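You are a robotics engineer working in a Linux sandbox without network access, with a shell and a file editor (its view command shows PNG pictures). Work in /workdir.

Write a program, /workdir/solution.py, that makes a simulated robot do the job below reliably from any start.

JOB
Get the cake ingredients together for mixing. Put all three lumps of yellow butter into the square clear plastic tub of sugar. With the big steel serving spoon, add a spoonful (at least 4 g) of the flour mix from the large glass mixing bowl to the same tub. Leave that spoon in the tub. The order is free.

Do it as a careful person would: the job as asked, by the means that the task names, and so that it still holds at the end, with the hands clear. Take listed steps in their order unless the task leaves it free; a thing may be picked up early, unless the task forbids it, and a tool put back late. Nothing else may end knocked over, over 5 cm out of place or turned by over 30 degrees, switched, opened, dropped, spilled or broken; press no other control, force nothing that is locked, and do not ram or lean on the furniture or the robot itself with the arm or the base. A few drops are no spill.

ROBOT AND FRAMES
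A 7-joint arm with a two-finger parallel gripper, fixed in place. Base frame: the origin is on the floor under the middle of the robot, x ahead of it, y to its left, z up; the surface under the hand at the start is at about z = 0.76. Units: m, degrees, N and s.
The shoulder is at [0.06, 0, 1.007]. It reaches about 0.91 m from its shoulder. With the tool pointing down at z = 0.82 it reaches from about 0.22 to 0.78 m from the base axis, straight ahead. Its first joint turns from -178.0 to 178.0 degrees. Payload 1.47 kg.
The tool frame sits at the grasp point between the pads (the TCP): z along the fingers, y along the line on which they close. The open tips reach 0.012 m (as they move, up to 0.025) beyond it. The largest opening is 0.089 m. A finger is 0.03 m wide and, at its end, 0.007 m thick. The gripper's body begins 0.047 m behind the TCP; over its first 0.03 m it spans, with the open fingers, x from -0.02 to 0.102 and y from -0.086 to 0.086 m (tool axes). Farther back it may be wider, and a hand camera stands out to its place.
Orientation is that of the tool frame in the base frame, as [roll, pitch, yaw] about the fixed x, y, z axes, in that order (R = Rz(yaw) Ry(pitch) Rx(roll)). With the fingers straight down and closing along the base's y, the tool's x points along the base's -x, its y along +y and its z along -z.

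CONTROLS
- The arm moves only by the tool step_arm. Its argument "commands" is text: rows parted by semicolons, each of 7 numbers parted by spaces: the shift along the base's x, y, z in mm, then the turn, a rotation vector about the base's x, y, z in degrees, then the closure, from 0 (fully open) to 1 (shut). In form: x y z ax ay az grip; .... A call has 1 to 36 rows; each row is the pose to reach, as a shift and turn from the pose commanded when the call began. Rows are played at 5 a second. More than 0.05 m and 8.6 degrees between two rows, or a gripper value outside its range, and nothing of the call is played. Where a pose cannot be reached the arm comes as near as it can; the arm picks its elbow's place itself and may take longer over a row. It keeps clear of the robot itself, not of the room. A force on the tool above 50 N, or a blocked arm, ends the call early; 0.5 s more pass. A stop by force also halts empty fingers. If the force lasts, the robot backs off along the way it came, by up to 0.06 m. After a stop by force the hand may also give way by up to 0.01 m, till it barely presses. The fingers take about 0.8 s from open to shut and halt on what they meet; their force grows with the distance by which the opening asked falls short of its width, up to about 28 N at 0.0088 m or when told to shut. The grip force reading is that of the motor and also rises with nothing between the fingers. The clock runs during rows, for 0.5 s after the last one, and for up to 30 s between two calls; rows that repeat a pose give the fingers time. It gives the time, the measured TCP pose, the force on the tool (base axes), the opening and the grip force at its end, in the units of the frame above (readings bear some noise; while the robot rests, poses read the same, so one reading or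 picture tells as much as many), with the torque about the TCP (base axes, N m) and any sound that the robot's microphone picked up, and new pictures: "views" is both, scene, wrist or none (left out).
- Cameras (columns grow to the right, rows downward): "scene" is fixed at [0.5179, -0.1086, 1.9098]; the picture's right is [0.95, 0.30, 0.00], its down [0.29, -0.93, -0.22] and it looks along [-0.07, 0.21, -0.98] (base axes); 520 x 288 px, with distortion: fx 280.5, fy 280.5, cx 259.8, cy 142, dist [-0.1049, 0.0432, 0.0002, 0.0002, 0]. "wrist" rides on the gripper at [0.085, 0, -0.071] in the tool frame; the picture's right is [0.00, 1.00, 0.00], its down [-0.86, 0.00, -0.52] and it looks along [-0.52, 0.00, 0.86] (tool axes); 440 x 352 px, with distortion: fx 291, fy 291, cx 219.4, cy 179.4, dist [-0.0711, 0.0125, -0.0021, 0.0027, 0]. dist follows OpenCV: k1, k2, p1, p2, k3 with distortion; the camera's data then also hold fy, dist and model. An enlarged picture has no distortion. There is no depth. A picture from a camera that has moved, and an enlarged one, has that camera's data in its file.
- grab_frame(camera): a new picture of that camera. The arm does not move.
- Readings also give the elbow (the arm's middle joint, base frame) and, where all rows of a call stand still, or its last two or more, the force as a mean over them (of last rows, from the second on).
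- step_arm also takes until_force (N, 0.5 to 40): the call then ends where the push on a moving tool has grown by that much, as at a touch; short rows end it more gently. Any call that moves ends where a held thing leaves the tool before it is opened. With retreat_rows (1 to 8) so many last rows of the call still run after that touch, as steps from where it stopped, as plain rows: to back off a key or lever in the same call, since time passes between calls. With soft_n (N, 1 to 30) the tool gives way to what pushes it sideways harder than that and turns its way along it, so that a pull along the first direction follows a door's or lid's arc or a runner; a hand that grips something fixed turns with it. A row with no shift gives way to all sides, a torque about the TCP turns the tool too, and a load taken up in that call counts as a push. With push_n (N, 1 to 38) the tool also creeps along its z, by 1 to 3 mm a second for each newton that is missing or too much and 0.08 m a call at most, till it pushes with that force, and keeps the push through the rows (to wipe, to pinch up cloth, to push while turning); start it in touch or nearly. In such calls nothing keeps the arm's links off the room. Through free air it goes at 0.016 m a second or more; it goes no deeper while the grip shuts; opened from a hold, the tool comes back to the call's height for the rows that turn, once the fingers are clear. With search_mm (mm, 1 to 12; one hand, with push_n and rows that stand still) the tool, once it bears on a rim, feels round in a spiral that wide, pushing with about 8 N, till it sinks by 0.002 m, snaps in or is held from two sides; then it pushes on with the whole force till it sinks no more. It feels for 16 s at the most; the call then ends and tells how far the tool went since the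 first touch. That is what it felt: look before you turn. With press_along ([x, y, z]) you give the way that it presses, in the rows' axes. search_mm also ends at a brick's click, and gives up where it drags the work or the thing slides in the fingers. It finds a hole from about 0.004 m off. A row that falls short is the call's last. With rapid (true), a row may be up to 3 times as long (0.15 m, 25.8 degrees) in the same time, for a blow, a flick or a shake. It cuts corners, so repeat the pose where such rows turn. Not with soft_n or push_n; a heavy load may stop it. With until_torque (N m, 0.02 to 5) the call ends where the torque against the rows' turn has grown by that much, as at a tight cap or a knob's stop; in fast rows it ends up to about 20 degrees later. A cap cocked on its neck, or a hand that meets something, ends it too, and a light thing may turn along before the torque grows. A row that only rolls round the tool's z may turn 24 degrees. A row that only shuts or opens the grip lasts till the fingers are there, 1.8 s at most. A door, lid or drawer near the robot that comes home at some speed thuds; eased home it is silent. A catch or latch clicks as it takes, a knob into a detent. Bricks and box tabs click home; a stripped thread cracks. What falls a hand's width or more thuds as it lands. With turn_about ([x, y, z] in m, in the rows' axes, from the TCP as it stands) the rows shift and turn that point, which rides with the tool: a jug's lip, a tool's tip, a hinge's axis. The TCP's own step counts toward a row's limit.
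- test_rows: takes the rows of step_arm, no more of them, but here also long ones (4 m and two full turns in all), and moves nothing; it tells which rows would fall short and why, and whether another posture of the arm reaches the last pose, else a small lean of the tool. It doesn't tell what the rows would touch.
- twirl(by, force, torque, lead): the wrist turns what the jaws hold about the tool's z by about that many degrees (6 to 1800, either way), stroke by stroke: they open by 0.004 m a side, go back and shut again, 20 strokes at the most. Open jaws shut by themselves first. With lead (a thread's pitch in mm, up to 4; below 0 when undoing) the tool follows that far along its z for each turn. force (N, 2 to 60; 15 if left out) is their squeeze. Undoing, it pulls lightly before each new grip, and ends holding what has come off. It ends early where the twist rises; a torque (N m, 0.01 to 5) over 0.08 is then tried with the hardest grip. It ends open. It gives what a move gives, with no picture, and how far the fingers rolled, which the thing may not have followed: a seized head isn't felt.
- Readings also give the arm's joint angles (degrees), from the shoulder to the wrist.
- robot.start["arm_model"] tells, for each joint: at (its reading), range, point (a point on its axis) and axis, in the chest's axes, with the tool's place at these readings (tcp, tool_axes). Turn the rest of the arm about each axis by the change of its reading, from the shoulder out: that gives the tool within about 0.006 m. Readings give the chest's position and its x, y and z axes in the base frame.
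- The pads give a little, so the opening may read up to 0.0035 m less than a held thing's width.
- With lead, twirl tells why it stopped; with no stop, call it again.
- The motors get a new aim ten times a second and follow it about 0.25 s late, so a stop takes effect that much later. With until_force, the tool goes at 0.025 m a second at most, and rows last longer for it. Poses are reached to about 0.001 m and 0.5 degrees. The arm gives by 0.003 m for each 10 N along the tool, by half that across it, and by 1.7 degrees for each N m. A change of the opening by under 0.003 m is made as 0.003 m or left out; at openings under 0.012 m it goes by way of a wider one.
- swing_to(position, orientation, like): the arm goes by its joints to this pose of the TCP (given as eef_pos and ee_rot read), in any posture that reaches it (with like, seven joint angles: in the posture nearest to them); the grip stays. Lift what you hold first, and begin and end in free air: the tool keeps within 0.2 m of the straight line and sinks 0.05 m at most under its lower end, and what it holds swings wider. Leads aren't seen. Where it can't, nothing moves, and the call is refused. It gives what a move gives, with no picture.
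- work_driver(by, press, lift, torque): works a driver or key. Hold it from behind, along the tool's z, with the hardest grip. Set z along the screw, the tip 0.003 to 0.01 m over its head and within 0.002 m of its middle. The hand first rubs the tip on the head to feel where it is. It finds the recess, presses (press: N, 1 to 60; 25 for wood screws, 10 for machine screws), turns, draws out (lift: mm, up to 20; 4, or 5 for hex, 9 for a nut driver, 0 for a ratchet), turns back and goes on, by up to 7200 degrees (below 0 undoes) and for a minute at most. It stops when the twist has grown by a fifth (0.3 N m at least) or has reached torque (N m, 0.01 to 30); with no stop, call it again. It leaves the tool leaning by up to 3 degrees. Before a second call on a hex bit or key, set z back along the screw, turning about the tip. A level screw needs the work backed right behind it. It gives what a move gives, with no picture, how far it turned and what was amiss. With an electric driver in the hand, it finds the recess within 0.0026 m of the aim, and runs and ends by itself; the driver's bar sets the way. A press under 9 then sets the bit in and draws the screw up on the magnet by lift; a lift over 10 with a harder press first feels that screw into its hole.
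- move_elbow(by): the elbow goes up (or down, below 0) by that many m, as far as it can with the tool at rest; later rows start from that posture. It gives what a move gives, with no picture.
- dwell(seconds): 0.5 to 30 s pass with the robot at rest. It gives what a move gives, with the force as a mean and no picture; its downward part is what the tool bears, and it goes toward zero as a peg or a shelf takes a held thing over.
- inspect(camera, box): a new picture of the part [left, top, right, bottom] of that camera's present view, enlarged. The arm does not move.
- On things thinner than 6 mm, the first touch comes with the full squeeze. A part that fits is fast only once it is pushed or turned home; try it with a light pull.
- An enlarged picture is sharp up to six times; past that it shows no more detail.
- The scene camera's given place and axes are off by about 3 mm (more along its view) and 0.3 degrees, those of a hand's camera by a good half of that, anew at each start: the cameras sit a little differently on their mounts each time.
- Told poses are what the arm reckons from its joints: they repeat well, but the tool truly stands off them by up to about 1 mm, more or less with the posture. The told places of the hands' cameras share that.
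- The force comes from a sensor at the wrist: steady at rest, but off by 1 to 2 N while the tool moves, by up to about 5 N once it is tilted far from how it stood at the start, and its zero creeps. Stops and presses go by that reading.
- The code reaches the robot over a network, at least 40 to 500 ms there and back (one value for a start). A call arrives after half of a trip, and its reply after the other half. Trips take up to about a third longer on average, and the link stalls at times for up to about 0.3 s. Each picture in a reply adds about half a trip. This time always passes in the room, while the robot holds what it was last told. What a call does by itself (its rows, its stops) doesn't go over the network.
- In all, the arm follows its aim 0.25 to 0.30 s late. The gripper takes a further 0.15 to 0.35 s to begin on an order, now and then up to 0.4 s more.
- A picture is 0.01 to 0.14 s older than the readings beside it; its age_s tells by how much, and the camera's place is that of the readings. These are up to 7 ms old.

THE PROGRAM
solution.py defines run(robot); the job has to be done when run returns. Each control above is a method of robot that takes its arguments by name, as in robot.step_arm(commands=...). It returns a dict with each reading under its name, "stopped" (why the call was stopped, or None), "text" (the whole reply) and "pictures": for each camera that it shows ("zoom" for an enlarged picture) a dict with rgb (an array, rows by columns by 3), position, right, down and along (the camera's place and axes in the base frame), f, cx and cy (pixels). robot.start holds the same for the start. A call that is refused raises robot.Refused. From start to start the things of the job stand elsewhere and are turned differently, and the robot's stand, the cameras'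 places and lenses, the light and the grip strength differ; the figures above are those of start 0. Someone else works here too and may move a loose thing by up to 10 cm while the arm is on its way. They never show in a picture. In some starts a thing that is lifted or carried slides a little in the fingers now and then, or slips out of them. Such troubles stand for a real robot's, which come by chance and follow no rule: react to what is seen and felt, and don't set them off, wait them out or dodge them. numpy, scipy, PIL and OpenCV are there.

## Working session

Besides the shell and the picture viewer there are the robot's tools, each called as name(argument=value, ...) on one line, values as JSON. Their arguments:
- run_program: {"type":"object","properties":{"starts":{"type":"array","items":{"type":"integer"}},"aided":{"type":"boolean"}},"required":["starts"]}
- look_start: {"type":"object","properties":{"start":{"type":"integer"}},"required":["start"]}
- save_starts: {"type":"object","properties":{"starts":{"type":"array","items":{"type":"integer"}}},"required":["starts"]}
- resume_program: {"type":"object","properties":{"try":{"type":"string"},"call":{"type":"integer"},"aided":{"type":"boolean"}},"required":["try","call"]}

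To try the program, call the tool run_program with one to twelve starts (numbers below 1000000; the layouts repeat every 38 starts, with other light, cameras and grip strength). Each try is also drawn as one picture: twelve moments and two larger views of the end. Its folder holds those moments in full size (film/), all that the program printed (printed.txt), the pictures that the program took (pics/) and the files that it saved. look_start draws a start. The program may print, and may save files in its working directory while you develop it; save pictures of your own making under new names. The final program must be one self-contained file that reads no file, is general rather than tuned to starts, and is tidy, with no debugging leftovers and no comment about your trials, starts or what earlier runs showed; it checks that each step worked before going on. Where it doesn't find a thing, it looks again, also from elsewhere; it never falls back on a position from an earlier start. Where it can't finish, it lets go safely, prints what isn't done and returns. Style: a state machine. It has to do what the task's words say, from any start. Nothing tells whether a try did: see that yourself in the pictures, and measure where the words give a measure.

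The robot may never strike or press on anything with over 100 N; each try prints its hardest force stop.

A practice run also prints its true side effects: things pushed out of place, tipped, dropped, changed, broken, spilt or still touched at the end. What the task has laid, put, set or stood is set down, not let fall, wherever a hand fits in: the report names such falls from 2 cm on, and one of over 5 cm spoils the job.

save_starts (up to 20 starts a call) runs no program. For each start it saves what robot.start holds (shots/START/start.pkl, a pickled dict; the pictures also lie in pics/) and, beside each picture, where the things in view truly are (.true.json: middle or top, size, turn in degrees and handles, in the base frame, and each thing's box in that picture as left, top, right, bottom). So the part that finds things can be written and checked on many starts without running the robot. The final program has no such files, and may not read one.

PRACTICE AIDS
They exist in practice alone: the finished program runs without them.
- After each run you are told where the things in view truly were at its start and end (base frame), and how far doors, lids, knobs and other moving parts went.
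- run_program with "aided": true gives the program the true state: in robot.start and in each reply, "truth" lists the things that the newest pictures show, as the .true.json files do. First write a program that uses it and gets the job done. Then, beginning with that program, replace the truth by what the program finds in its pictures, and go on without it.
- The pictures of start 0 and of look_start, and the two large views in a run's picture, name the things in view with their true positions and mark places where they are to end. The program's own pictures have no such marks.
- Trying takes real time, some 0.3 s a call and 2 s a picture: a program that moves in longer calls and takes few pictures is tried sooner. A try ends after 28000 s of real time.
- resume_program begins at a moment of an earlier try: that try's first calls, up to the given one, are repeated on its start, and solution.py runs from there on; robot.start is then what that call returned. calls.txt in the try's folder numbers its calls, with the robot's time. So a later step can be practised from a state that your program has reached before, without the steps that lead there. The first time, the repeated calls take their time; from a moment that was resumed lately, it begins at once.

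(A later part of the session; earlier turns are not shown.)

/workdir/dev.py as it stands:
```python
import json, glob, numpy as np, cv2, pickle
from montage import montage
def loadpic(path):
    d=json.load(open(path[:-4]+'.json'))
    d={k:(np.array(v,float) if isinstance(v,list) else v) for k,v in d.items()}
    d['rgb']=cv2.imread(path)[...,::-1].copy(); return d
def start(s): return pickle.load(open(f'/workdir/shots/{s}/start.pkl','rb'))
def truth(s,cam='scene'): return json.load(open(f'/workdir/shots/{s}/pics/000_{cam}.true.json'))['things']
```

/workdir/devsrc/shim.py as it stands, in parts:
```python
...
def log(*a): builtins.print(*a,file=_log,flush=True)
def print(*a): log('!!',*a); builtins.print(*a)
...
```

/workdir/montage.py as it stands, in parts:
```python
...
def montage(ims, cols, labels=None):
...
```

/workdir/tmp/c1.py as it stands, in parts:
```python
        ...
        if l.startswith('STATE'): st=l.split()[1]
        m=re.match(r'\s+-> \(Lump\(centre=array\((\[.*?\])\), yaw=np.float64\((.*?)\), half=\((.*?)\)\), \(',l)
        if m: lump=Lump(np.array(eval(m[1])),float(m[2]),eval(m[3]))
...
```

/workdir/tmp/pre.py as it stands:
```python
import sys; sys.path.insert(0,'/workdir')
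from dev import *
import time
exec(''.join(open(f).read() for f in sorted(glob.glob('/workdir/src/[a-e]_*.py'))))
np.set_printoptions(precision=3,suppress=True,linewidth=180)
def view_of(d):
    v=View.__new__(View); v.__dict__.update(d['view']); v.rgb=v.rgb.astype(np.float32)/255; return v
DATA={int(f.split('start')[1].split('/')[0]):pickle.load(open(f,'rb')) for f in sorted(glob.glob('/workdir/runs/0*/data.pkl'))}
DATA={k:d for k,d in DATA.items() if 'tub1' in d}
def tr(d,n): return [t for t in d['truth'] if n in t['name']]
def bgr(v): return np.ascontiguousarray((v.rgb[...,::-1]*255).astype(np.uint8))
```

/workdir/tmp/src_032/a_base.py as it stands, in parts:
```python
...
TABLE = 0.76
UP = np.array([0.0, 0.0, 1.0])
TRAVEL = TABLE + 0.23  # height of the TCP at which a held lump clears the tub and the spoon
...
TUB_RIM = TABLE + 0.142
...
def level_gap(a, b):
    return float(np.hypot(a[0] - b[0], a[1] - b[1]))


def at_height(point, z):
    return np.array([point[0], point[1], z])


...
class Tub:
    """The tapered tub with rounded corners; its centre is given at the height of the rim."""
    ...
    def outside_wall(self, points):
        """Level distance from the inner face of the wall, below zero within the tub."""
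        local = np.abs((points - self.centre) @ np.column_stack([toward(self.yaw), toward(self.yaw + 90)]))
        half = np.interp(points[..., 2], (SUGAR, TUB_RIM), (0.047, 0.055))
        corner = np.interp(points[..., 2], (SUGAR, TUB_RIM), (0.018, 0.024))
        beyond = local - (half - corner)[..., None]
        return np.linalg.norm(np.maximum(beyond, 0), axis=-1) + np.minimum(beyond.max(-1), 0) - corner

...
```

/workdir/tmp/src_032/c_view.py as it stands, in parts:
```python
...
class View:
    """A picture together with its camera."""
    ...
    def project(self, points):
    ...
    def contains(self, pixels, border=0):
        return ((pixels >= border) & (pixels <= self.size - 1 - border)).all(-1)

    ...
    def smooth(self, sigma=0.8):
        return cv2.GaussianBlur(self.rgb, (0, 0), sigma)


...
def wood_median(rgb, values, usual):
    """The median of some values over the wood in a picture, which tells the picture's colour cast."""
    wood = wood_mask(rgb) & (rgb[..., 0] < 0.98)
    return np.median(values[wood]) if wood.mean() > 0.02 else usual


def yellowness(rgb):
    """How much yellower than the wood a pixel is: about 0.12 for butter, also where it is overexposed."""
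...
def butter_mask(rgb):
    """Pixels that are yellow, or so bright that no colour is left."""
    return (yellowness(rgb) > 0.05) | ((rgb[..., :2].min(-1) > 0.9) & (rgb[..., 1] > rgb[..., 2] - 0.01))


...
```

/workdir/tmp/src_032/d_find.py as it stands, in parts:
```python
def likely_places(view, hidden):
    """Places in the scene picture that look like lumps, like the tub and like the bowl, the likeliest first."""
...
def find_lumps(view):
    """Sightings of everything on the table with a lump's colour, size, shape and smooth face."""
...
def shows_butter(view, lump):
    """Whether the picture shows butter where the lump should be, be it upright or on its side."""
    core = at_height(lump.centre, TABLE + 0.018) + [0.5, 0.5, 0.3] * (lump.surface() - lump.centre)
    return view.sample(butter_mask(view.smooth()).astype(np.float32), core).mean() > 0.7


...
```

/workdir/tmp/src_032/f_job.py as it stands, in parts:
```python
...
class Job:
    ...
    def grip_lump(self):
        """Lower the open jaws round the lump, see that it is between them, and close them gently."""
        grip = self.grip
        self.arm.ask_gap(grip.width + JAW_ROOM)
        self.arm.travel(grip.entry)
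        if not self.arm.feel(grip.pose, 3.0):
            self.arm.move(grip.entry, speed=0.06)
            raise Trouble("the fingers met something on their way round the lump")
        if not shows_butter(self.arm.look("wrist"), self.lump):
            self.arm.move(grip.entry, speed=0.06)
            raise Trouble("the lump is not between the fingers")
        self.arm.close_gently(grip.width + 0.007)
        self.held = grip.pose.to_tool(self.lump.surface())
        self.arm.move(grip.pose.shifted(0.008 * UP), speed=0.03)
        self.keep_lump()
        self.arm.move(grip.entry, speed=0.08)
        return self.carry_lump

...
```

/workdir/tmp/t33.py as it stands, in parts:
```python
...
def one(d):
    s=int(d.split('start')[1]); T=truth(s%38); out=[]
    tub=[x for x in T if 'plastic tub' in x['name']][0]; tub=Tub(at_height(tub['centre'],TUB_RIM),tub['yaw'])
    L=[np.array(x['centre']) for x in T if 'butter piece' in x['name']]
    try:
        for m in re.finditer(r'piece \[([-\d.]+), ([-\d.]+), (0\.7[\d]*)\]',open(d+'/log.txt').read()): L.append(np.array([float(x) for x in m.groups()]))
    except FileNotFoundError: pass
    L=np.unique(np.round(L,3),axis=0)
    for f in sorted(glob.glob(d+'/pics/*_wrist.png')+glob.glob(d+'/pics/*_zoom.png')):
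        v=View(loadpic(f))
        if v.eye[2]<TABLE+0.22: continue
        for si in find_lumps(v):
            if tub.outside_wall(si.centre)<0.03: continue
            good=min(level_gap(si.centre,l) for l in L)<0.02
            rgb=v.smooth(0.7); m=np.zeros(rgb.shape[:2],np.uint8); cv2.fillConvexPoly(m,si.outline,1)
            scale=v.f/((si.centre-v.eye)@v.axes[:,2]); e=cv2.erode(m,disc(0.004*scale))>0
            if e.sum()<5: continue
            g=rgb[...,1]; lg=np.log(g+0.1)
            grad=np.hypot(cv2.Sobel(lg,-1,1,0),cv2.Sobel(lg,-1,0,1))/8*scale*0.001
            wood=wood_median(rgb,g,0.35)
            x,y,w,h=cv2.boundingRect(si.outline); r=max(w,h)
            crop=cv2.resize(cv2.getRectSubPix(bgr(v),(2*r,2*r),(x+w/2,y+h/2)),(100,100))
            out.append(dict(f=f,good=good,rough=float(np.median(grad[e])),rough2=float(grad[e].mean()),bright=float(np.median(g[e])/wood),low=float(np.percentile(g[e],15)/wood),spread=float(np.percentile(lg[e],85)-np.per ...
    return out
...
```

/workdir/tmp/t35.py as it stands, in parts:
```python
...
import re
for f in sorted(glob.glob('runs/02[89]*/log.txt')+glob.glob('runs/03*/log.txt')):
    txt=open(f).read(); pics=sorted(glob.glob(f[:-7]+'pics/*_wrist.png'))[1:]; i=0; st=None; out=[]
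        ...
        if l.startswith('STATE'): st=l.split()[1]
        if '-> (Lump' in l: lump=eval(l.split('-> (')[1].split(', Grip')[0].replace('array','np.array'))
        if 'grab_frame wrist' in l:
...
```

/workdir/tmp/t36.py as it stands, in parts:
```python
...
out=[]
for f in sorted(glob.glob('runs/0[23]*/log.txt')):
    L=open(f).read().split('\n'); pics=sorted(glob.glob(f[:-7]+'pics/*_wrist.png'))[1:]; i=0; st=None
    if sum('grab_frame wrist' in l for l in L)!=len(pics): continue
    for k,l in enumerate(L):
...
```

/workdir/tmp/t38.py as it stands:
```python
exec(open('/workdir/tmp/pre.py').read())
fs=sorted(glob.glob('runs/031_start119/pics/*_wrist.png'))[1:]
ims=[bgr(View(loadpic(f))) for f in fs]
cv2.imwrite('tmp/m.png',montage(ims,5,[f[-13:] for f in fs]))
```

```bash
cd /workdir; cat > tmp/lumppics.py <<'E'
exec(open('/workdir/tmp/pre.py').read())
import re
ims=[];lab=[]
for run in sys.argv[1:]:
    f='runs/'+run+'/log.txt'; L=open(f).read().split('\n'); pics=sorted(glob.glob(f[:-7]+'pics/*_wrist.png'))[1:]; i=0; st=None; last=[]
    for l in L:
        if l.startswith('STATE'): st=l.split()[1]
        if '-> (Lump' in l:
            lump=eval(l.split('-> (')[1].split(', Grip')[0].replace('array','np.array')); print(run,lump.centre,round(lump.yaw),np.round(lump.half,3),re.findall(r'(?:heading|lean)=np.float64\((-?\d+)',l)[:2])
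        if 'grab_frame wrist' in l:
            last.append((pics[i],st)); i+=1
        if l.startswith('!!') and ('not between' in l or 'no lump' in l):
            print('   ',l)
            for p,s in (last[-2:] if 'between' in l else last[-1:]):
                v=View(loadpic(p)); im=bgr(v); m=butter_mask(v.smooth(0.7)); im[m^ndimage.binary_erosion(m)]=(255,0,0)
                for si in find_lumps(v): cv2.polylines(im,[si.outline],True,(0,255,0),1)
                ims.append(im); lab.append(run[-3:]+' '+p[-13:-10]+' '+s)
cv2.imwrite('tmp/m.png',montage(ims,4,lab))
E
python tmp/lumppics.py 032_start139 032_start138; grep -B5 -A3 "fell short" runs/032_start134/log.txt | sed 's/np.float64//g' | cut -c1-420
```

```text
032_start139 [0.633 0.311 0.781] -42 [0.019 0.018 0.021] ['47', '0']
032_start139 [0.462 0.477 0.783] 71 [0.021 0.018 0.023] ['71', '35']
    !! grip_lump: the lump is not between the fingers
032_start139 [0.353 0.315 0.789] 58 [0.027 0.018 0.029] ['57', '35']
    !! grip_lump: the lump is not between the fingers
    !! size_up_lump: no lump lies where one was expected
032_start139 [0.351 0.317 0.789] 67 [0.027 0.022 0.029] ['67', '0']
    !! grip_lump: the lump is not between the fingers
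032_start139 [0.464 0.476 0.782] 52 [0.021 0.017 0.022] ['52', '0']
    !! size_up_lump: no lump lies where one was expected
    !! size_up_lump: no lump lies where one was expected
032_start138 [0.451 0.141 0.782] 135 [0.017 0.02  0.022] ['405', '15']
    !! grip_lump: the lump is not between the fingers
032_start138 [0.471 0.326 0.789] 177 [0.018 0.027 0.029] ['446', '35']
032_start138 [0.346 0.054 0.783] 146 [0.015 0.022 0.023] ['326', '-30']
    !! size_up_lump: no lump lies where one was expected
032_start138 [0.481 0.094 0.782] 22 [0.021 0.02  0.022] ['21', '45']
     T piece [0.484, 0.165, 0.799] y61.0 t63 | tub [0.478, 0.186, 0.831] y-76.0 t0 | piece [0.481, 0.212, 0.797] y-117.0 t55 | piece [0.65, 0.421, 0.782] y-106.0 t0 | spoon [0.702, -0.01, 0.833] y-173.0 t33
   -> (Lump(centre=array([0.651, 0.424, 0.783]), yaw=(151.04871641297413), half=((0.018375195484013698), (0.02162496261593747), (0.023354959625212467))), Grip(pose=Pose(p=array([0.651, 0.424, 0.793]), heading=(151.04871641297413), lean=(-15.0)), entry=Pose(p=array([0.651, 0.424, 0.848]), heading=(151.04871641297413), lean=(-15.0)), width=(0.04324992523187495)))
STATE grip_lump cpu 27.2
  93 step_arm t200.5 p[0.6459, 0.4073, 1.0031] rot[179.7, -8.9, 71.2] F[0.2, -0.2, 0.1] gap 0.0677 sq 0.1 ask 0.0672 q[31, 59, 8, 23, -2, 91, -36] 
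     >> out of reach, approached as far as the arm can: row 7 (row 7: the arm is stretched; short by 0.002 m and 7.0 degrees)
!! grip_lump: the arm did not reach its pose (it fell short)
STATE recover cpu 27.3
  94 dwell t202.2 p[0.6453, 0.4074, 1.0035] rot[179.7, -9.0, 71.1] F[0.22, -0.35, 0.25] M[0.07, 0.02, 0.02] gap 0.0677 sq 0.1 q[31, 59, 8, 23, -2, 91, -36] 
  95 step_arm t203.5 p[0.6453, 0.4074, 1.0035] rot[179.7, -9.0, 71.1] F[0.3, -0.4, 0.2] gap 0.0785 sq 0.2 ask 0.0787 q[31, 59, 8, 23, -2, 91, -36] 
```

View /workdir/tmp/m.png

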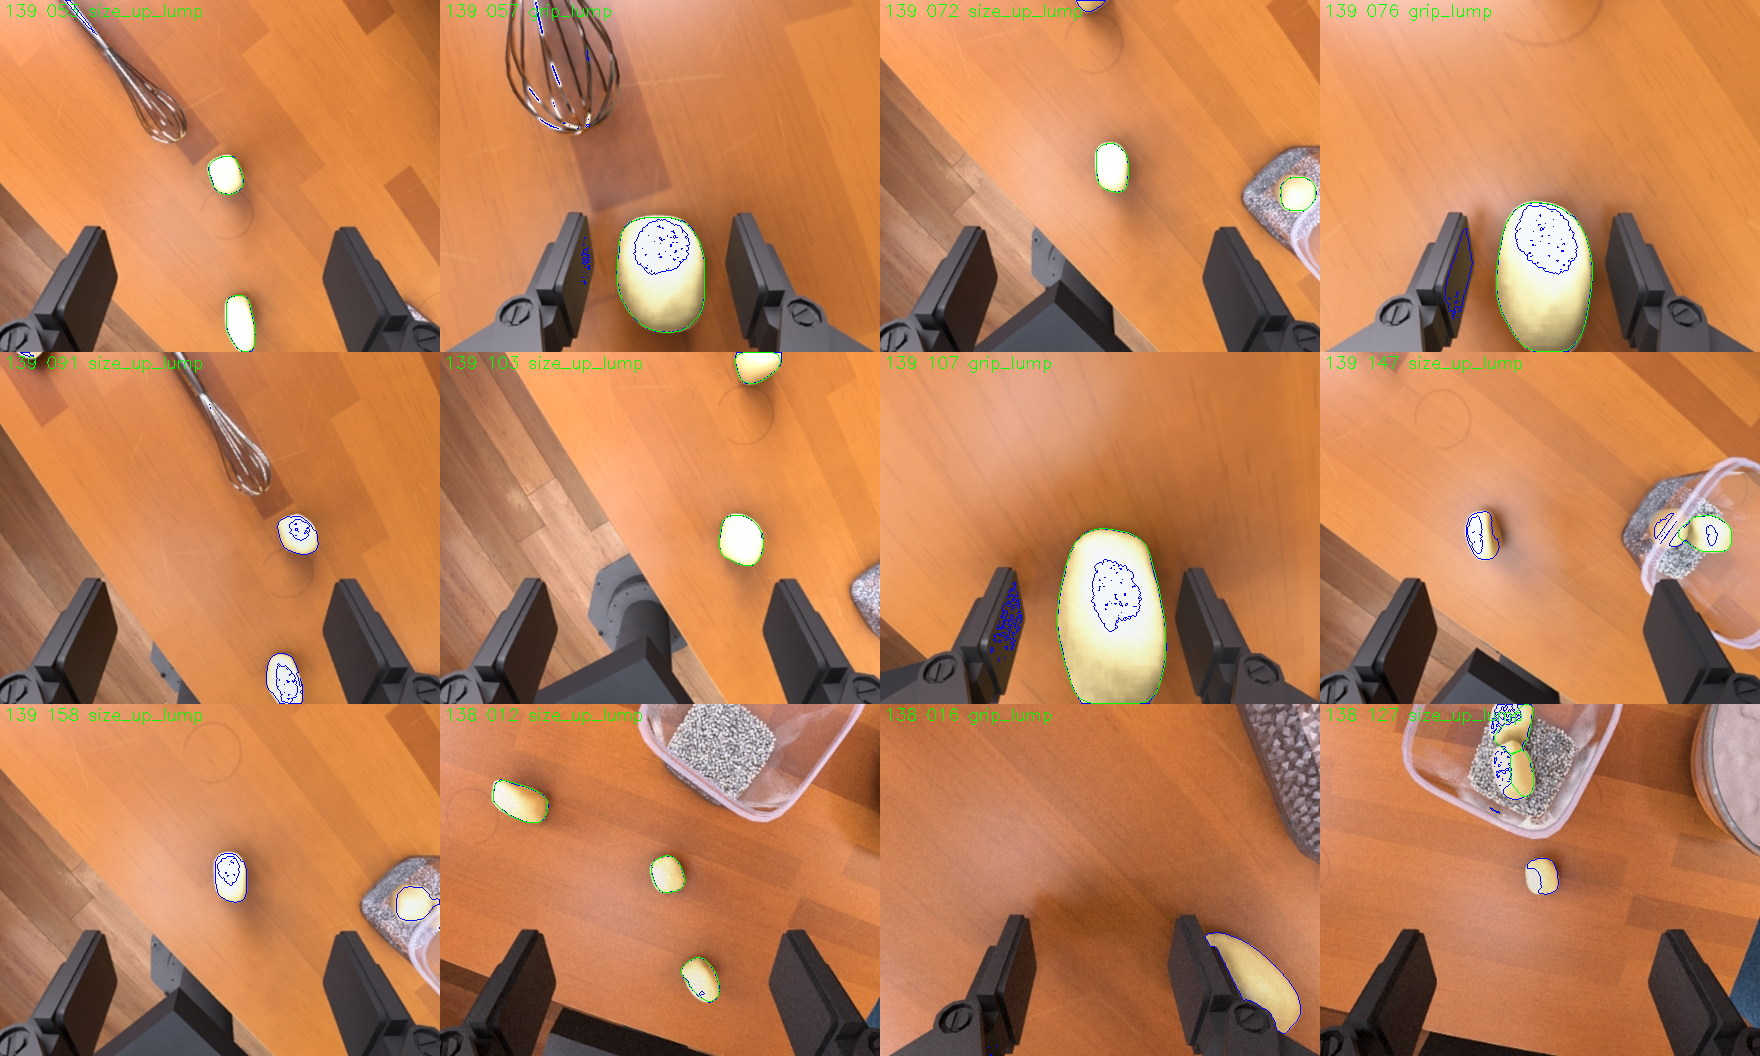

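```bash
cd /workdir; cat > tmp/t39.py <<'E'
exec(open('/workdir/tmp/pre.py').read())
for f,y,xs in (('032_start139/pics/091',178,range(270,326,3)),('032_start139/pics/158',172,range(208,254,3)),('032_start139/pics/103',185,range(274,330,4)),('032_start138/pics/127',175,range(200,246,3))):
    v=View(loadpic('runs/'+f+'_wrist.png')); rgb=v.smooth(0.7); Y=yellowness(rgb)
    print(f,'max',(v.rgb.reshape(-1,3).max(0)*255).round(),'wood',[int(255*wood_median(rgb,rgb[...,k],0)) for k in range(3)])
    print(' '.join('%d,%d,%d:%d'%(*(rgb[y,x]*255),100*Y[y,x]) for x in xs))
E
python tmp/t39.py
```

```text
032_start139/pics/091 max [253. 246. 250.] wood [209, 128, 73]
185,112,63:0 182,111,63:0 175,114,65:1 232,204,145:8 239,232,188:9 239,241,229:3 238,241,243:0 238,241,244:0 238,241,243:0 238,241,243:0 237,240,243:0 238,241,244:0 237,240,243:0 237,240,242:0 239,240,230:2 217,188,145:5 173,106,56:1 176,105,55:0 181,108,56:0
032_start139/pics/158 max [253. 250. 254.] wood [220, 141, 83]
203,143,111:0 196,140,109:0 230,208,191:0 246,248,246:2 246,248,251:0 244,248,251:0 244,247,250:0 244,247,250:0 244,247,250:0 245,248,251:0 246,249,249:0 245,247,225:8 235,222,167:10 151,111,70:4 139,88,58:0 149,93,60:0
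032_start139/pics/103 max [255. 255. 255.] wood [229, 146, 84]
204,129,79:0 200,133,80:1 254,252,203:13 254,254,244:13 254,254,254:0 254,254,254:0 254,254,254:0 254,254,254:0 254,254,254:0 254,254,254:0 254,254,254:0 254,254,254:0 245,222,184:4 199,126,71:1
032_start138/pics/127 max [246. 239. 234.] wood [193, 117, 73]
190,128,99:0 178,122,93:0 207,179,159:1 232,225,216:1 228,223,215:1 230,226,216:1 229,223,204:3 229,225,195:6 232,224,177:10 229,211,154:12 228,204,143:12 228,198,132:12 217,170,104:10 152,94,57:1 143,84,59:0 152,91,67:0
```

```bash
cd /workdir; cat > tmp/mkset.py <<'E'
exec(open('/workdir/tmp/pre.py').read())
import re
out=[]
for f in sorted(glob.glob('runs/02[4-9]*/log.txt')+glob.glob('runs/03*/log.txt')):
    L=open(f).read().split('\n'); d=f[:-7]
    P={'grab_frame wrist':sorted(glob.glob(d+'pics/*_wrist.png'))[1:],'inspect':sorted(glob.glob(d+'pics/*_zoom.png')),'grab_frame scene':sorted(glob.glob(d+'pics/*_scene.png'))[1:]}
    if any(sum(k in l for l in L)!=len(p) for k,p in P.items()): continue
    I=dict.fromkeys(P,0); st=None; lump=None
    for n,l in enumerate(L):
        if l.startswith('STATE'): st=l.split()[1]
        if '-> (Lump' in l: lump=l.split('-> (')[1].split(', Grip')[0].replace('array','np.array')
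        for k in P:
            if k in l:
                pic=P[k][I[k]]; I[k]+=1
                T=L[n+1] if L[n+1].startswith('     T') else ''
                lumps=[np.array(eval(m)) for m in re.findall(r'piece (\[[^\]]*\])',T)]
                out.append(dict(f=pic,kind=k,state=st,lumps=lumps,lump=lump,layout=int(d.split('start')[1][:-1])%38))
pickle.dump(out,open('tmp/set.pkl','wb')); print(len(out))
E
python tmp/mkset.py; cat > tmp/evalset.py <<'E'
exec(open('/workdir/tmp/pre.py').read())
from multiprocessing import Pool
S=pickle.load(open('tmp/set.pkl','rb'))
TUBS={}
def tub_of(k):
    if k not in TUBS: t=[x for x in truth(k) if 'plastic tub' in x['name']][0]; TUBS[k]=Tub(at_height(t['centre'],TUB_RIM),t['yaw'])
    return TUBS[k]
def aug(v,seed,on):
    if on:
        r=np.random.default_rng(seed); top=r.uniform(0.93,1.0)*(1-r.uniform(0,0.05,3))
        wood=wood_median(v.rgb,v.rgb[...,0],0.6); gain=max(r.uniform(0.75,0.9)/wood,1)
        v.rgb=(np.clip(v.rgb*gain,0,1)*top).astype(np.float32)
    return v
def one(a):
    i,on=a; o=S[i]; v=aug(View(loadpic(o['f'])),i,on); tub=tub_of(o['layout'])
    table=[l for l in o['lumps'] if l[2]<0.795 and tub.outside_wall(l)>0.01]
    if o['state']=='grip_lump':
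        l=eval(o['lump']); there=any(level_gap(l.centre,x)<0.015 for x in table)
        return ('grip',o['f'],there,bool(shows_butter(v,l)))
    if o['kind']=='grab_frame scene':
        pl=[p for p in likely_places(v,lambda p:False)[0] if tub.outside_wall(p)>0.015][:5]
        return ('scene',o['f'],len(table),sum(any(level_gap(p,l)<0.025 for p in pl) for l in table))
    mid=[l for l in table if np.abs(v.project(l)/v.size-0.5).max()<(0.22 if o['kind']!='inspect' else 0.15)]
    F=[s for s in find_lumps(v) if tub.outside_wall(s.centre)>0.03 or any(level_gap(s.centre,l)<0.02 for l in mid)]
    errs=[min([level_gap(s.lump().centre if o['kind']!='inspect' else s.centre,l) for s in F if level_gap(s.centre,l)<0.03],default=1) for l in mid]
    false=[s.centre for s in F if all(level_gap(s.centre,l)>0.045 for l in o['lumps']) and v.contains(s.outline,3).all()]
    return (o['kind'],o['f'],errs,false)
if __name__=='__main__':
    idx=[i for i,o in enumerate(S) if o['state'] in('size_up_lump','grip_lump','survey','search')]
    idx=[i for i in idx if S[i]['kind']!='grab_frame scene' or i%3==0 or '139' in S[i]['f']]
    for on in (0,1):
        with Pool(2) as p: R=p.map(one,[(i,on) for i in idx],8)
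        pickle.dump(list(zip(idx,R)),open(f'tmp/eval{on}.pkl','wb'))
        g=[r for r in R if r[0]=='grip']; print('aug',on,'grip',len(g),'missed',sum(r[2] and not r[3] for r in g),'false',sum(r[3] and not r[2] for r in g))
        g=[r for r in R if r[0]=='scene']; print('  scene',sum(r[2] for r in g),sum(r[3] for r in g))
        for k in ('grab_frame wrist','inspect'):
            e=np.array([x for r in R if r[0]==k for x in r[2]]); print('  ',k,len(e),'missed',(e==1).sum(),'err',np.percentile(e[e<1]*1000,[50,90,99,100]).round(1),'false',sum(len(r[3]) for r in R if r[0]==k))
E
time python tmp/evalset.py
```

```text
1939multiprocessing.pool.RemoteTraceback: 
"""
Traceback (most recent call last):
  File "/workdir/tmp/evalset.py", line 18, in one
    l=eval(o['lump']); there=any(level_gap(l.centre,x)<0.015 for x in table)
  File "<string>", line 1
    Lump(centre=np.array([0.472, 0.324, 0.789]), yaw=np.float64(90.80913533149334), half=(np.float64(0.027086840310384), np.float64(0.017594871131663404), np.float64(0.029253787535214723))), (Pose(p=np.array([0.472, 0.319, 0.802]), heading=np.float64(90.80913533149334), lean=np.float64(25.0)), np.float64(0.03518974226332682)))
                                                                                                                                                                                                                                                                                                                                       ^
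SyntaxError: unmatched ')'
"""

The above exception was the direct cause of the following exception:

Traceback (most recent call last):
  File "/workdir/tmp/evalset.py", line 32, in <module>
    with Pool(2) as p: R=p.map(one,[(i,on) for i in idx],8)
                         ~~~~~^^^^^^^^^^^^^^^^^^^^^^^^^^^^^
  File "<string>", line 1
    Lump(centre=np.array([0.472, 0.324, 0.789]), yaw=np.float64(90.80913533149334), half=(np.float64(0.027086840310384), np.float64(0.017594871131663404), np.float64(0.029253787535214723))), (Pose(p=np.array([0.472, 0.319, 0.802]), heading=np.float64(90.80913533149334), lean=np.float64(25.0)), np.float64(0.03518974226332682)))
                                                                                                                                                                                                                                                                                                                                       ^
SyntaxError: unmatched ')'

real	1m55.389s
user	3m28.783s
sys	0m14.295s
```

```bash
cd /workdir && ls && wc -l src/*.py && cat src/a_base.py src/b_arm.py
```

```text
__pycache__
build.sh
dev.py
devsrc
exp1.py
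exp2.py
exp3.py
exp4.py
exp5.py
exp6.py
lib.py
log.txt
montage.py
pics
runs
shots
solution.py
src
start0
tmp
  303 src/a_base.py
  226 src/b_arm.py
  145 src/c_view.py
  257 src/d_find.py
  196 src/e_plan.py
  392 src/f_job.py
 1519 total
"""Put three lumps of butter, a spoonful of flour and the serving spoon into the tub of sugar.

The job is a state machine (class Job). Lengths are in m and angles in degrees, in the base frame.
"""

import itertools
from collections import Counter
from dataclasses import dataclass, replace

import cv2
import numpy as np
from scipy import ndimage
from scipy.optimize import least_squares, minimize
from scipy.spatial.transform import Rotation

TABLE = 0.76
UP = np.array([0.0, 0.0, 1.0])
TRAVEL = TABLE + 0.23  # height of the TCP at which a held lump clears the tub and the spoon
REACH = 0.98  # nothing farther from the base axis can be picked up
LUMPS = 3

TUB_RIM = TABLE + 0.142
SUGAR = TABLE + 0.02
BOWL_RIM = TABLE + 0.106
BOWL_RADIUS = 0.107
FLOUR = TABLE + 0.05

OPENING = 0.0888
JAW_ROOM = 0.024  # how much wider than a lump the jaws stand as they go round it
RELEASE_ROOM = 0.011  # how much they open to let go of it
TOUCH, SLACK, FIRM, IDEAL, CRUSHING = 0.45, 3.6, 6.0, 8.3, 11.0  # squeezes on butter, in N
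BUTTER_STIFFNESS = 1750.0  # N of squeeze for each m by which the jaws are asked to close
SPOON_GAP = 0.03  # their opening round the spoon's handle
CARRY = TUB_RIM + 0.055  # height at which the spoon's head is carried
LEVEL = 2.0  # tilt at which the spoon carries flour over the table
SCOOPED = 5.0  # its tilt as it comes out of the flour
SETTLE = 22.0  # tilt at which loose flour drops off over the bowl
STEEP = 24.0  # tilt beyond which the rest is not safe over the table
SPILLING = 40.0  # tilt beyond which too little of it may be left
CAMERA_ON_TOOL = np.array([0.085, 0.0, -0.071])
CAMERA_PITCH = 31.0  # the wrist camera looks this far back from the tool's z


class Trouble(Exception):
    """A step did not work; the job looks again and goes on from what it sees."""


# ---------------------------------------------------------------- geometry


def wrap(angle, period=360.0):
    return (angle + period / 2) % period - period / 2


def toward(heading, rise=0.0):
    """Unit vector(s) with this heading and this angle above the horizontal."""
    heading, rise = np.broadcast_arrays(np.radians(heading), np.radians(rise))
    return np.stack([np.cos(rise) * np.cos(heading), np.cos(rise) * np.sin(heading), np.sin(rise)], -1)


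def bearing(vector):
    return float(np.degrees(np.arctan2(vector[1], vector[0])))


def level_gap(a, b):
    return float(np.hypot(a[0] - b[0], a[1] - b[1]))


def at_height(point, z):
    return np.array([point[0], point[1], z])


def normalised(vectors):
    return vectors / np.linalg.norm(vectors, axis=-1, keepdims=True)


def grid(*axes):
    return np.array(list(itertools.product(*axes)), float)


@dataclass
class Pose:
    """A tool pose with level jaws: the camera is on the heading's side, and the fingers lean that way."""

    p: np.ndarray
    heading: float
    lean: float = 0.0

    @property
    def axes(self):
        x, z = toward(self.heading, self.lean), toward(self.heading, self.lean - 90)
        return np.column_stack([x, np.cross(z, x), z])

    def to_base(self, points):
        return self.p + points @ self.axes.T

    def to_tool(self, points):
        return (points - self.p) @ self.axes

    def shifted(self, shift):
        return replace(self, p=self.p + shift)

    def backed(self, distance):
        return self.shifted(-distance * self.axes[:, 2])

    @classmethod
    def of(cls, position, axes):
        heading = wrap(bearing(axes[:, 1]) + 90)
        return cls(position, heading, float(np.degrees(np.arctan2(axes[:, 2] @ toward(heading), -axes[2, 2]))))

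    @classmethod
    def holding(cls, on_tool, place, heading, lean):
        """The pose that brings a point which rides on the tool to this place."""
        return cls(place - cls(np.zeros(3), heading, lean).to_base(on_tool), heading, lean)

    @classmethod
    def viewing(cls, target, distance, heading, lean):
        """The pose from which the wrist camera has the target in the middle of its picture."""
        camera = target - distance * toward(heading, lean - CAMERA_PITCH - 90)
        return cls.holding(CAMERA_ON_TOOL, camera, heading, lean)


def finger_reach(gap):
    """How far the fingertips stand out beyond the TCP."""
    return 0.026 - 0.0135 * (gap / OPENING) ** 3


def finger_points(gap):
    """Points on the fingers and their linkage, in tool axes."""
    half, tip = gap / 2, finger_reach(gap)
    knuckle = np.array([0.055 + 0.35 * gap, -0.037 - 3.4 * gap**2])
    link = np.vstack([np.linspace([half + 0.016, tip - 0.04], knuckle, 8), np.linspace(knuckle, [0.052, -0.08], 4)])
    side = np.vstack([
        grid((-0.016, 0, 0.016), [half + 0.007], tip - np.linspace(0, 0.037, 5)),
        grid((-0.009, 0.009), [half + 0.013], tip - np.linspace(0.008, 0.04, 4)),
        [(x, y, z) for x in (-0.007, 0.007) for y, z in link],
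    ])
    return np.vstack([side, side * [1, -1, 1]])


def hand_points(gap):
    """Points on the whole hand: fingers, body, connector box and camera."""
    return np.vstack([
        finger_points(gap),
        grid((-0.021, 0.021), np.linspace(-0.052, 0.052, 11), [-0.045]),
        grid((-0.027, 0.027), np.linspace(-0.052, 0.052, 5), [-0.075]),
        grid((-0.038, 0.038), (-0.045, 0, 0.045), (-0.12, -0.16)),
        grid((-0.057, -0.035), (-0.022, 0, 0.022), (-0.078, -0.118)),
        grid([0.074], (-0.015, 0, 0.015), [-0.074]),
        grid([0.1], (-0.015, 0, 0.015), [-0.06]),
        grid([0.114], (-0.015, 0, 0.015), [-0.085]),
    ])


# ---------------------------------------------------------------- the things


@dataclass
class Lump:
    """A lump of butter as a rounded block (a superellipsoid) that stands on the table."""

    centre: np.ndarray
    yaw: float = 0.0
    half: tuple = (0.021, 0.021, 0.024)

    POWER = 2.8

    @property
    def axes(self):
        return np.column_stack([toward(self.yaw), toward(self.yaw + 90), UP])

    def extent(self, directions):
        """How far it reaches from its centre along each direction."""
        dual = self.POWER / (self.POWER - 1)
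        return (np.abs(directions @ self.axes * self.half) ** dual).sum(-1) ** (1 / dual)

    def slant(self, direction):
        """Angle between a direction and the line through the two points that flat jaws touch along it."""
        local = direction @ self.axes * self.half
        touch = self.axes @ (self.half * np.sign(local) * np.abs(local) ** (1 / (self.POWER - 1)))
        return float(np.degrees(np.arccos(min(normalised(touch) @ direction, 1.0))))

    def surface(self):
        rays = toward(*grid(range(0, 360, 30), range(-90, 91, 30)).T)
        rays /= ((np.abs(rays) ** self.POWER).sum(-1) ** (1 / self.POWER))[:, None]
        return self.centre + (rays * self.half) @ self.axes.T


@dataclass
class Tub:
    """The tapered tub with rounded corners; its centre is given at the height of the rim."""

    centre: np.ndarray
    yaw: float

    @staticmethod
    def outline(yaw, half):
        """Points round a square with the rim's rounded corners, from its middle."""
        angles = np.radians(np.arange(2.5, 360, 5))
        power = 4.75
        radii = half / (np.abs(np.cos(angles)) ** power + np.abs(np.sin(angles)) ** power) ** (1 / power)
        return radii[:, None] * toward(yaw + np.degrees(angles))

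    def outside_wall(self, points):
        """Level distance from the inner face of the wall, below zero within the tub."""
        local = np.abs((points - self.centre) @ np.column_stack([toward(self.yaw), toward(self.yaw + 90)]))
        half = np.interp(points[..., 2], (SUGAR, TUB_RIM), (0.047, 0.055))
        corner = np.interp(points[..., 2], (SUGAR, TUB_RIM), (0.018, 0.024))
        beyond = local - (half - corner)[..., None]
        return np.linalg.norm(np.maximum(beyond, 0), axis=-1) + np.minimum(beyond.max(-1), 0) - corner

    def clearance(self, points):
        level = np.abs(self.outside_wall(points) - 0.0045) - 0.0045
        above = points[..., 2] - TUB_RIM
        return np.where(above > 0, np.hypot(np.maximum(level, 0), above), np.maximum(level, above))

    def corners(self):
        return [wrap(self.yaw + 45 + 90 * k) for k in range(4)]

    def corner_near(self, heading):
        return heading + wrap(self.yaw + 45 - heading, 90)

    def spot(self, heading, distance, z):
        return at_height(self.centre + distance * toward(heading), z)


@dataclass
class Spoon:
    """The serving spoon; heading and tilt are those of the way from its head to the end of its handle."""

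    centre: np.ndarray
    heading: float
    tilt: float

    TIP, HEAD, END = -0.1225, -0.087, 0.1255
    STATIONS = (-0.1225, -0.087, -0.045, -0.02, 0.002, 0.024, 0.044, 0.064, 0.084, 0.104, 0.117, 0.1255)
    HALF_WIDTH = (0.006, 0.02, 0.0028, 0.0028, 0.0033, 0.004, 0.005, 0.0062, 0.0075, 0.0082, 0.0078, 0.003)
    ARCH = (0.001, -0.001, 0.003, 0.0058, 0.0065, 0.0058, 0.0035, 0.0005, -0.0022, -0.004, -0.0042, -0.0042)

    @property
    def axes(self):
        along, up = toward(self.heading, self.tilt), toward(self.heading, self.tilt + 90)
        return np.column_stack([along, np.cross(up, along), up])

    @classmethod
    def resting(cls, middle, radius, floor, heading, offset, station):
        """In a vessel: its tip is at the height of the floor, and this station is on the rim round the middle,
        with the handle so far to the left of it."""
        rim = middle + 0.003 * UP + offset * toward(heading + 90) + np.sqrt(radius**2 - offset**2) * toward(heading)
        length, _, arch = cls.local(station) - cls.local(cls.TIP)
        tilt = np.degrees(np.arcsin(min((rim[2] - floor) / length, 1.0)) - np.arctan2(arch, length))
        return cls(rim - cls(np.zeros(3), heading, tilt).point(station), heading, tilt)

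    @classmethod
    def half_width(cls, station):
        return np.interp(station, cls.STATIONS, cls.HALF_WIDTH)

    @classmethod
    def local(cls, station, across=0.0):
        station, across = np.broadcast_arrays(station, across)
        return np.stack([station, across, np.interp(station, cls.STATIONS, cls.ARCH)], -1)

    def point(self, station, across=0.0):
        return self.centre + self.local(station, across) @ self.axes.T


@dataclass
class SpoonHold:
    """How the spoon sits in the fingers: by how much it is steeper than the tool leans.

    The handle tapers, so it is held by the front edges of the pads, and there it swivels when it slides.
    """

    pitch: float

    STATION = 0.016
    PIVOT = np.array([0.018, 0.0, 0.006])

    def spoon(self, pose):
        spoon = Spoon(np.zeros(3), pose.heading, pose.lean + self.pitch)
        return replace(spoon, centre=pose.to_base(self.PIVOT) - spoon.point(self.STATION))

    def pose(self, station, place, heading, tilt):
        """The tool pose that brings a station of the spoon to this place, with this heading and tilt."""
        pose = Pose(np.zeros(3), heading, tilt - self.pitch)
        return pose.shifted(place - self.spoon(pose).point(station))

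    def steepest(self, poses):
        """The greatest tilt that the spoon has in these poses."""
        return max(pose.lean for pose in poses) + self.pitch

    def outline(self):
        """Points on the spoon, in tool axes."""
        pose, stations = Pose(np.zeros(3), 0.0), np.arange(Spoon.TIP, Spoon.END, 0.005)
        points = self.spoon(pose).point(stations, np.outer([-1, 0, 1], Spoon.half_width(stations)))
        return pose.to_tool(points.reshape(-1, 3))


def bowl_clearance(bowl, points):
    level = np.linalg.norm((points - bowl)[..., :2], axis=-1) - BOWL_RADIUS
    return np.hypot(np.maximum(level, 0), np.maximum(points[..., 2] - BOWL_RIM, 0))


# ---------------------------------------------------------------- the arm


class Kinematics:
    """The arm's model, used to tell which poses are in comfortable reach."""

    STRETCHED = 34.0  # least angle of the elbow that leaves some reach in hand

    def __init__(self, start):
        model, chest = start["arm_model"], np.array(start["chest axes"])
        self.points = np.array(start["chest position"]) + np.array(model["point"]) @ chest
        self.axes = normalised(np.array(model["axis"]) @ chest)
        self.at = np.array(model["at"])
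        self.tcp = np.array(start["eef_pos"])
        self.tool = Rotation.from_euler("xyz", start["ee_rot"], degrees=True).as_matrix()
        self.low, self.high = (np.array(model["range"]) + [12, -12]).T
        self.low[3] = self.STRETCHED
        self.shoulder = self.points[0]

    def azimuth(self, point):
        return bearing(point - self.shoulder)

    def forward(self, angles):
        """The TCP, the tool's axes, and the point and the axis of each joint."""
        turn, shift, points, axes = np.eye(3), np.zeros(3), [], []
        steps = Rotation.from_rotvec(self.axes * np.radians(angles - self.at)[:, None]).as_matrix()
        for point, axis, step in zip(self.points, self.axes, steps):
            points.append(turn @ point + shift)
            axes.append(turn @ axis)
            shift, turn = shift + turn @ (point - step @ point), turn @ step
        return turn @ self.tcp + shift, turn @ self.tool, np.array(points), np.array(axes)

    def solve(self, pose):
        """Joint angles for the pose with the elbow up, or None."""
        azimuth, goal = self.azimuth(pose.p), pose.axes
        angles = np.clip([azimuth, 25, 0, 90, 0, 60, wrap(azimuth - pose.heading)], self.low, self.high)
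        for _ in range(40):
            tcp, tool, points, axes = self.forward(angles)
            error = np.r_[pose.p - tcp, 0.2 * Rotation.from_matrix(goal @ tool.T).as_rotvec()]
            if np.linalg.norm(error) < 0.001:
                return angles
            jacobian = np.hstack([np.cross(axes, tcp - points), 0.2 * axes]).T
            free = np.array([1, 1, 0.1, 1, 1, 1, 1.0])
            step = free * (jacobian.T @ np.linalg.solve(jacobian * free @ jacobian.T + 2e-4 * np.eye(6), error))
            step = np.degrees(step)
            angles = np.clip(angles + step * min(1.0, 25 / np.abs(step).max()), self.low, self.high)
        return None

    def reaches(self, *poses):
        return all(self.solve(pose) is not None for pose in poses)

    def raised(self, pose, z):
        """The pose at this height or above, drawn in toward the shoulder as far as the reach demands."""
        high = replace(pose, p=at_height(pose.p, max(z, pose.p[2])))
        for inward in np.arange(0, 0.2, 0.015):
            drawn = high.shifted(-inward * toward(self.azimuth(pose.p)))
            if self.reaches(drawn):
                return drawn
        return high

    def hidden(self, angles, eye, targets):
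        """Which of the targets the arm hides from an eye."""
        tcp, tool, points, _ = self.forward(angles)
        chain = [points[0] - 0.27 * UP, points[0], points[2], points[3], points[5], points[6], tcp - 0.06 * tool[:, 2]]
        radii = (0.075, 0.09, 0.075, 0.085, 0.06, 0.052)
        balls = np.vstack([np.linspace(a, b, 10) for a, b in zip(chain, chain[1:])]) - eye
        rays = normalised(targets - eye)
        off_ray = (balls**2).sum(-1) - (rays @ balls.T) ** 2
        return (off_ray < np.repeat(radii, 10) ** 2).any(-1)


def closure(gap):
    return min(max(1 - gap / OPENING, 0.0), 1.0)


class Arm:
    """Moves the tool along smooth paths and keeps the newest readings."""

    ROW_TIME = 0.2
    MOST_ROWS = 36
    LEAST_STEP = 0.0032  # of the jaws

    def __init__(self, robot):
        self.robot = robot
        self.model = Kinematics(robot.start)
        self.asked = OPENING
        self.reading = robot.start
        self.aim = self.measured()

    def measured(self):
        turn = Rotation.from_euler("xyz", self.reading["ee_rot"], degrees=True)
        return np.array(self.reading["eef_pos"], float), turn.as_matrix()

    @property
    def pose(self):
        return Pose.of(*self.aim)

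    @property
    def angles(self):
        return np.array(self.reading["joint angles"])

    @property
    def gap(self):
        return self.reading["finger_gap"]

    @property
    def squeeze(self):
        return self.reading["grasp_force"]

    def look(self, camera):
        return View(self.robot.grab_frame(camera=camera)["pictures"][camera])

    def enlarge(self, camera, view, target, radius):
        """An enlarged picture of what lies within the radius of the target, or None if it is out of view."""
        half = radius * view.f / np.linalg.norm(target - view.eye)
        middle = view.project(target)
        if not view.contains(middle):
            return None
        box = np.clip([middle - half, middle + half], 0, view.size).round().astype(int).ravel().tolist()
        return View(self.robot.inspect(camera=camera, box=box)["pictures"]["zoom"])

    def play(self, rows, **options):
        """Run rows of (position, axes); returns whether the last one was reached."""
        position, axes = self.aim
        text = "; ".join(
            " ".join(f"{value:.3f}" for value in (
                *(1000 * (p - position)), *Rotation.from_matrix(r @ axes.T).as_rotvec(degrees=True), closure(self.asked)))
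            for p, r in rows)
        self.reading = self.robot.step_arm(commands=text, **options)
        position, axes = self.measured()
        miss = np.linalg.norm(position - rows[-1][0])
        twist = np.degrees(Rotation.from_matrix(axes @ rows[-1][1].T).magnitude())
        arrived = not self.reading["stopped"] and miss < 0.004 and twist < 2
        self.aim = rows[-1] if arrived else (position, axes)
        if "left the tool" in (self.reading["stopped"] or ""):
            raise Trouble("the held thing slipped out of the fingers")
        return arrived

    def rows_along(self, poses, speed, turn_rate):
        """Rows that follow straight legs between the poses, starting and ending gently."""
        knots = np.array([[*pose.p, pose.heading, pose.lean] for pose in [self.pose, *poses]])
        knots[:, 3] = np.unwrap(knots[:, 3], period=360)
        legs = np.diff(knots, axis=0)
        spans = np.maximum(np.linalg.norm(legs[:, :3], axis=1) / speed, np.hypot(legs[:, 3], legs[:, 4]) / turn_rate)
        clock = np.r_[0, np.cumsum(spans + 1e-6)]
        count = int(np.ceil(clock[-1] / self.ROW_TIME)) + 2
        pace = np.minimum(np.minimum(np.arange(1, count + 1), np.arange(count, 0, -1)), 3)
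        times = clock[-1] * np.cumsum(pace) / pace.sum()
        values = np.column_stack([np.interp(times, clock, column) for column in knots.T])
        return [(row[:3], Pose(row[:3], *row[3:]).axes) for row in values]

    def move(self, *poses, speed=0.2, turn_rate=38.0):
        rows = self.rows_along(poses, speed, turn_rate)
        rows.append(rows[-1])
        for first in range(0, len(rows), self.MOST_ROWS):
            if not self.play(rows[first:first + self.MOST_ROWS]):
                raise Trouble(f"the arm did not reach its pose ({self.reading['stopped'] or 'it fell short'})")

    def feel(self, pose, force):
        """Move slowly to the pose; returns False if a touch ended the move first."""
        return self.play(self.rows_along([pose], 0.04, 20.0)[:self.MOST_ROWS], until_force=force)

    def travel(self, pose, height=TRAVEL, **pace):
        """Go up, round the shoulder to above the pose, and down to it; the wrist turns the way that it has room."""
        polar = []
        for end, turned in ((self.pose, -self.angles[6]), (pose, 0.0)):
            end = self.model.raised(end, height)
            azimuth = self.model.azimuth(end.p)
            polar.append([azimuth, level_gap(end.p, self.model.shoulder), end.p[2],
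                          turned + wrap(end.heading - azimuth - turned), end.lean])
        arc = [Pose(at_height(self.model.shoulder + radius * toward(azimuth), z), azimuth + turn, lean)
               for azimuth, radius, z, turn, lean in np.linspace(*polar, 9)]
        self.move(*arc, pose, **pace)

    def rise(self, height):
        """Go straight up by this much, or by as much of it as is in reach."""
        for pose in (self.pose.shifted(share * height * UP) for share in (1, 0.6, 0.3)):
            if self.model.reaches(pose):
                return self.move(pose, speed=0.08)

    def raise_elbow(self):
        """In free air, swing the elbow back up if it has drifted to one side; the tool ends where it was."""
        angles = self.model.solve(self.pose)
        if abs(self.angles[2]) > 20 and angles is not None:
            turn = Rotation.from_matrix(self.aim[1]).as_euler("xyz", degrees=True)
            self.reading = self.robot.swing_to(position=self.aim[0].tolist(), orientation=turn.tolist(), like=angles.tolist())
            self.aim = self.measured()

    def rest(self, seconds):
        self.reading = self.robot.dwell(seconds=seconds)

    def ask_gap(self, gap):
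        """Have the jaws go to this opening along with the next move."""
        self.asked = float(np.clip(gap, 0, OPENING))

    def set_gap(self, *gaps):
        """Take the jaws to these openings, one after the other, with the arm at rest."""
        self.ask_gap(gaps[-1])
        self.reading = self.robot.step_arm(commands="; ".join(f"0 0 0 0 0 0 {closure(gap):.4f}" for gap in gaps))
        if self.reading["stopped"]:
            self.aim = self.measured()

    def adjust_gap(self, change):
        """The jaws make no small step, so a small change goes by way of a wider opening."""
        gap = self.asked + change
        detour = [max(gap, self.asked) + self.LEAST_STEP] if abs(change) < self.LEAST_STEP else []
        self.set_gap(*detour, gap)
        if self.reading["stopped"]:
            self.set_gap(gap)

    def close_gently(self, width):
        """Close on a soft thing that is no wider than this, until the jaws hold it firmly without crushing it.

        The jaws are steady at a light touch and in a firm hold, but hunt in between. So they feel for the touch
        in fine steps, and go on from there in one stride.
        """
        self.set_gap(width)
        for _ in range(90):
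            if FIRM <= self.squeeze <= CRUSHING:
                return
            if self.asked < 0.022:
                break
            self.adjust_gap(-0.0005 if self.squeeze < TOUCH else (self.squeeze - IDEAL) / BUTTER_STIFFNESS)
        raise Trouble("the fingers found nothing to hold")
```

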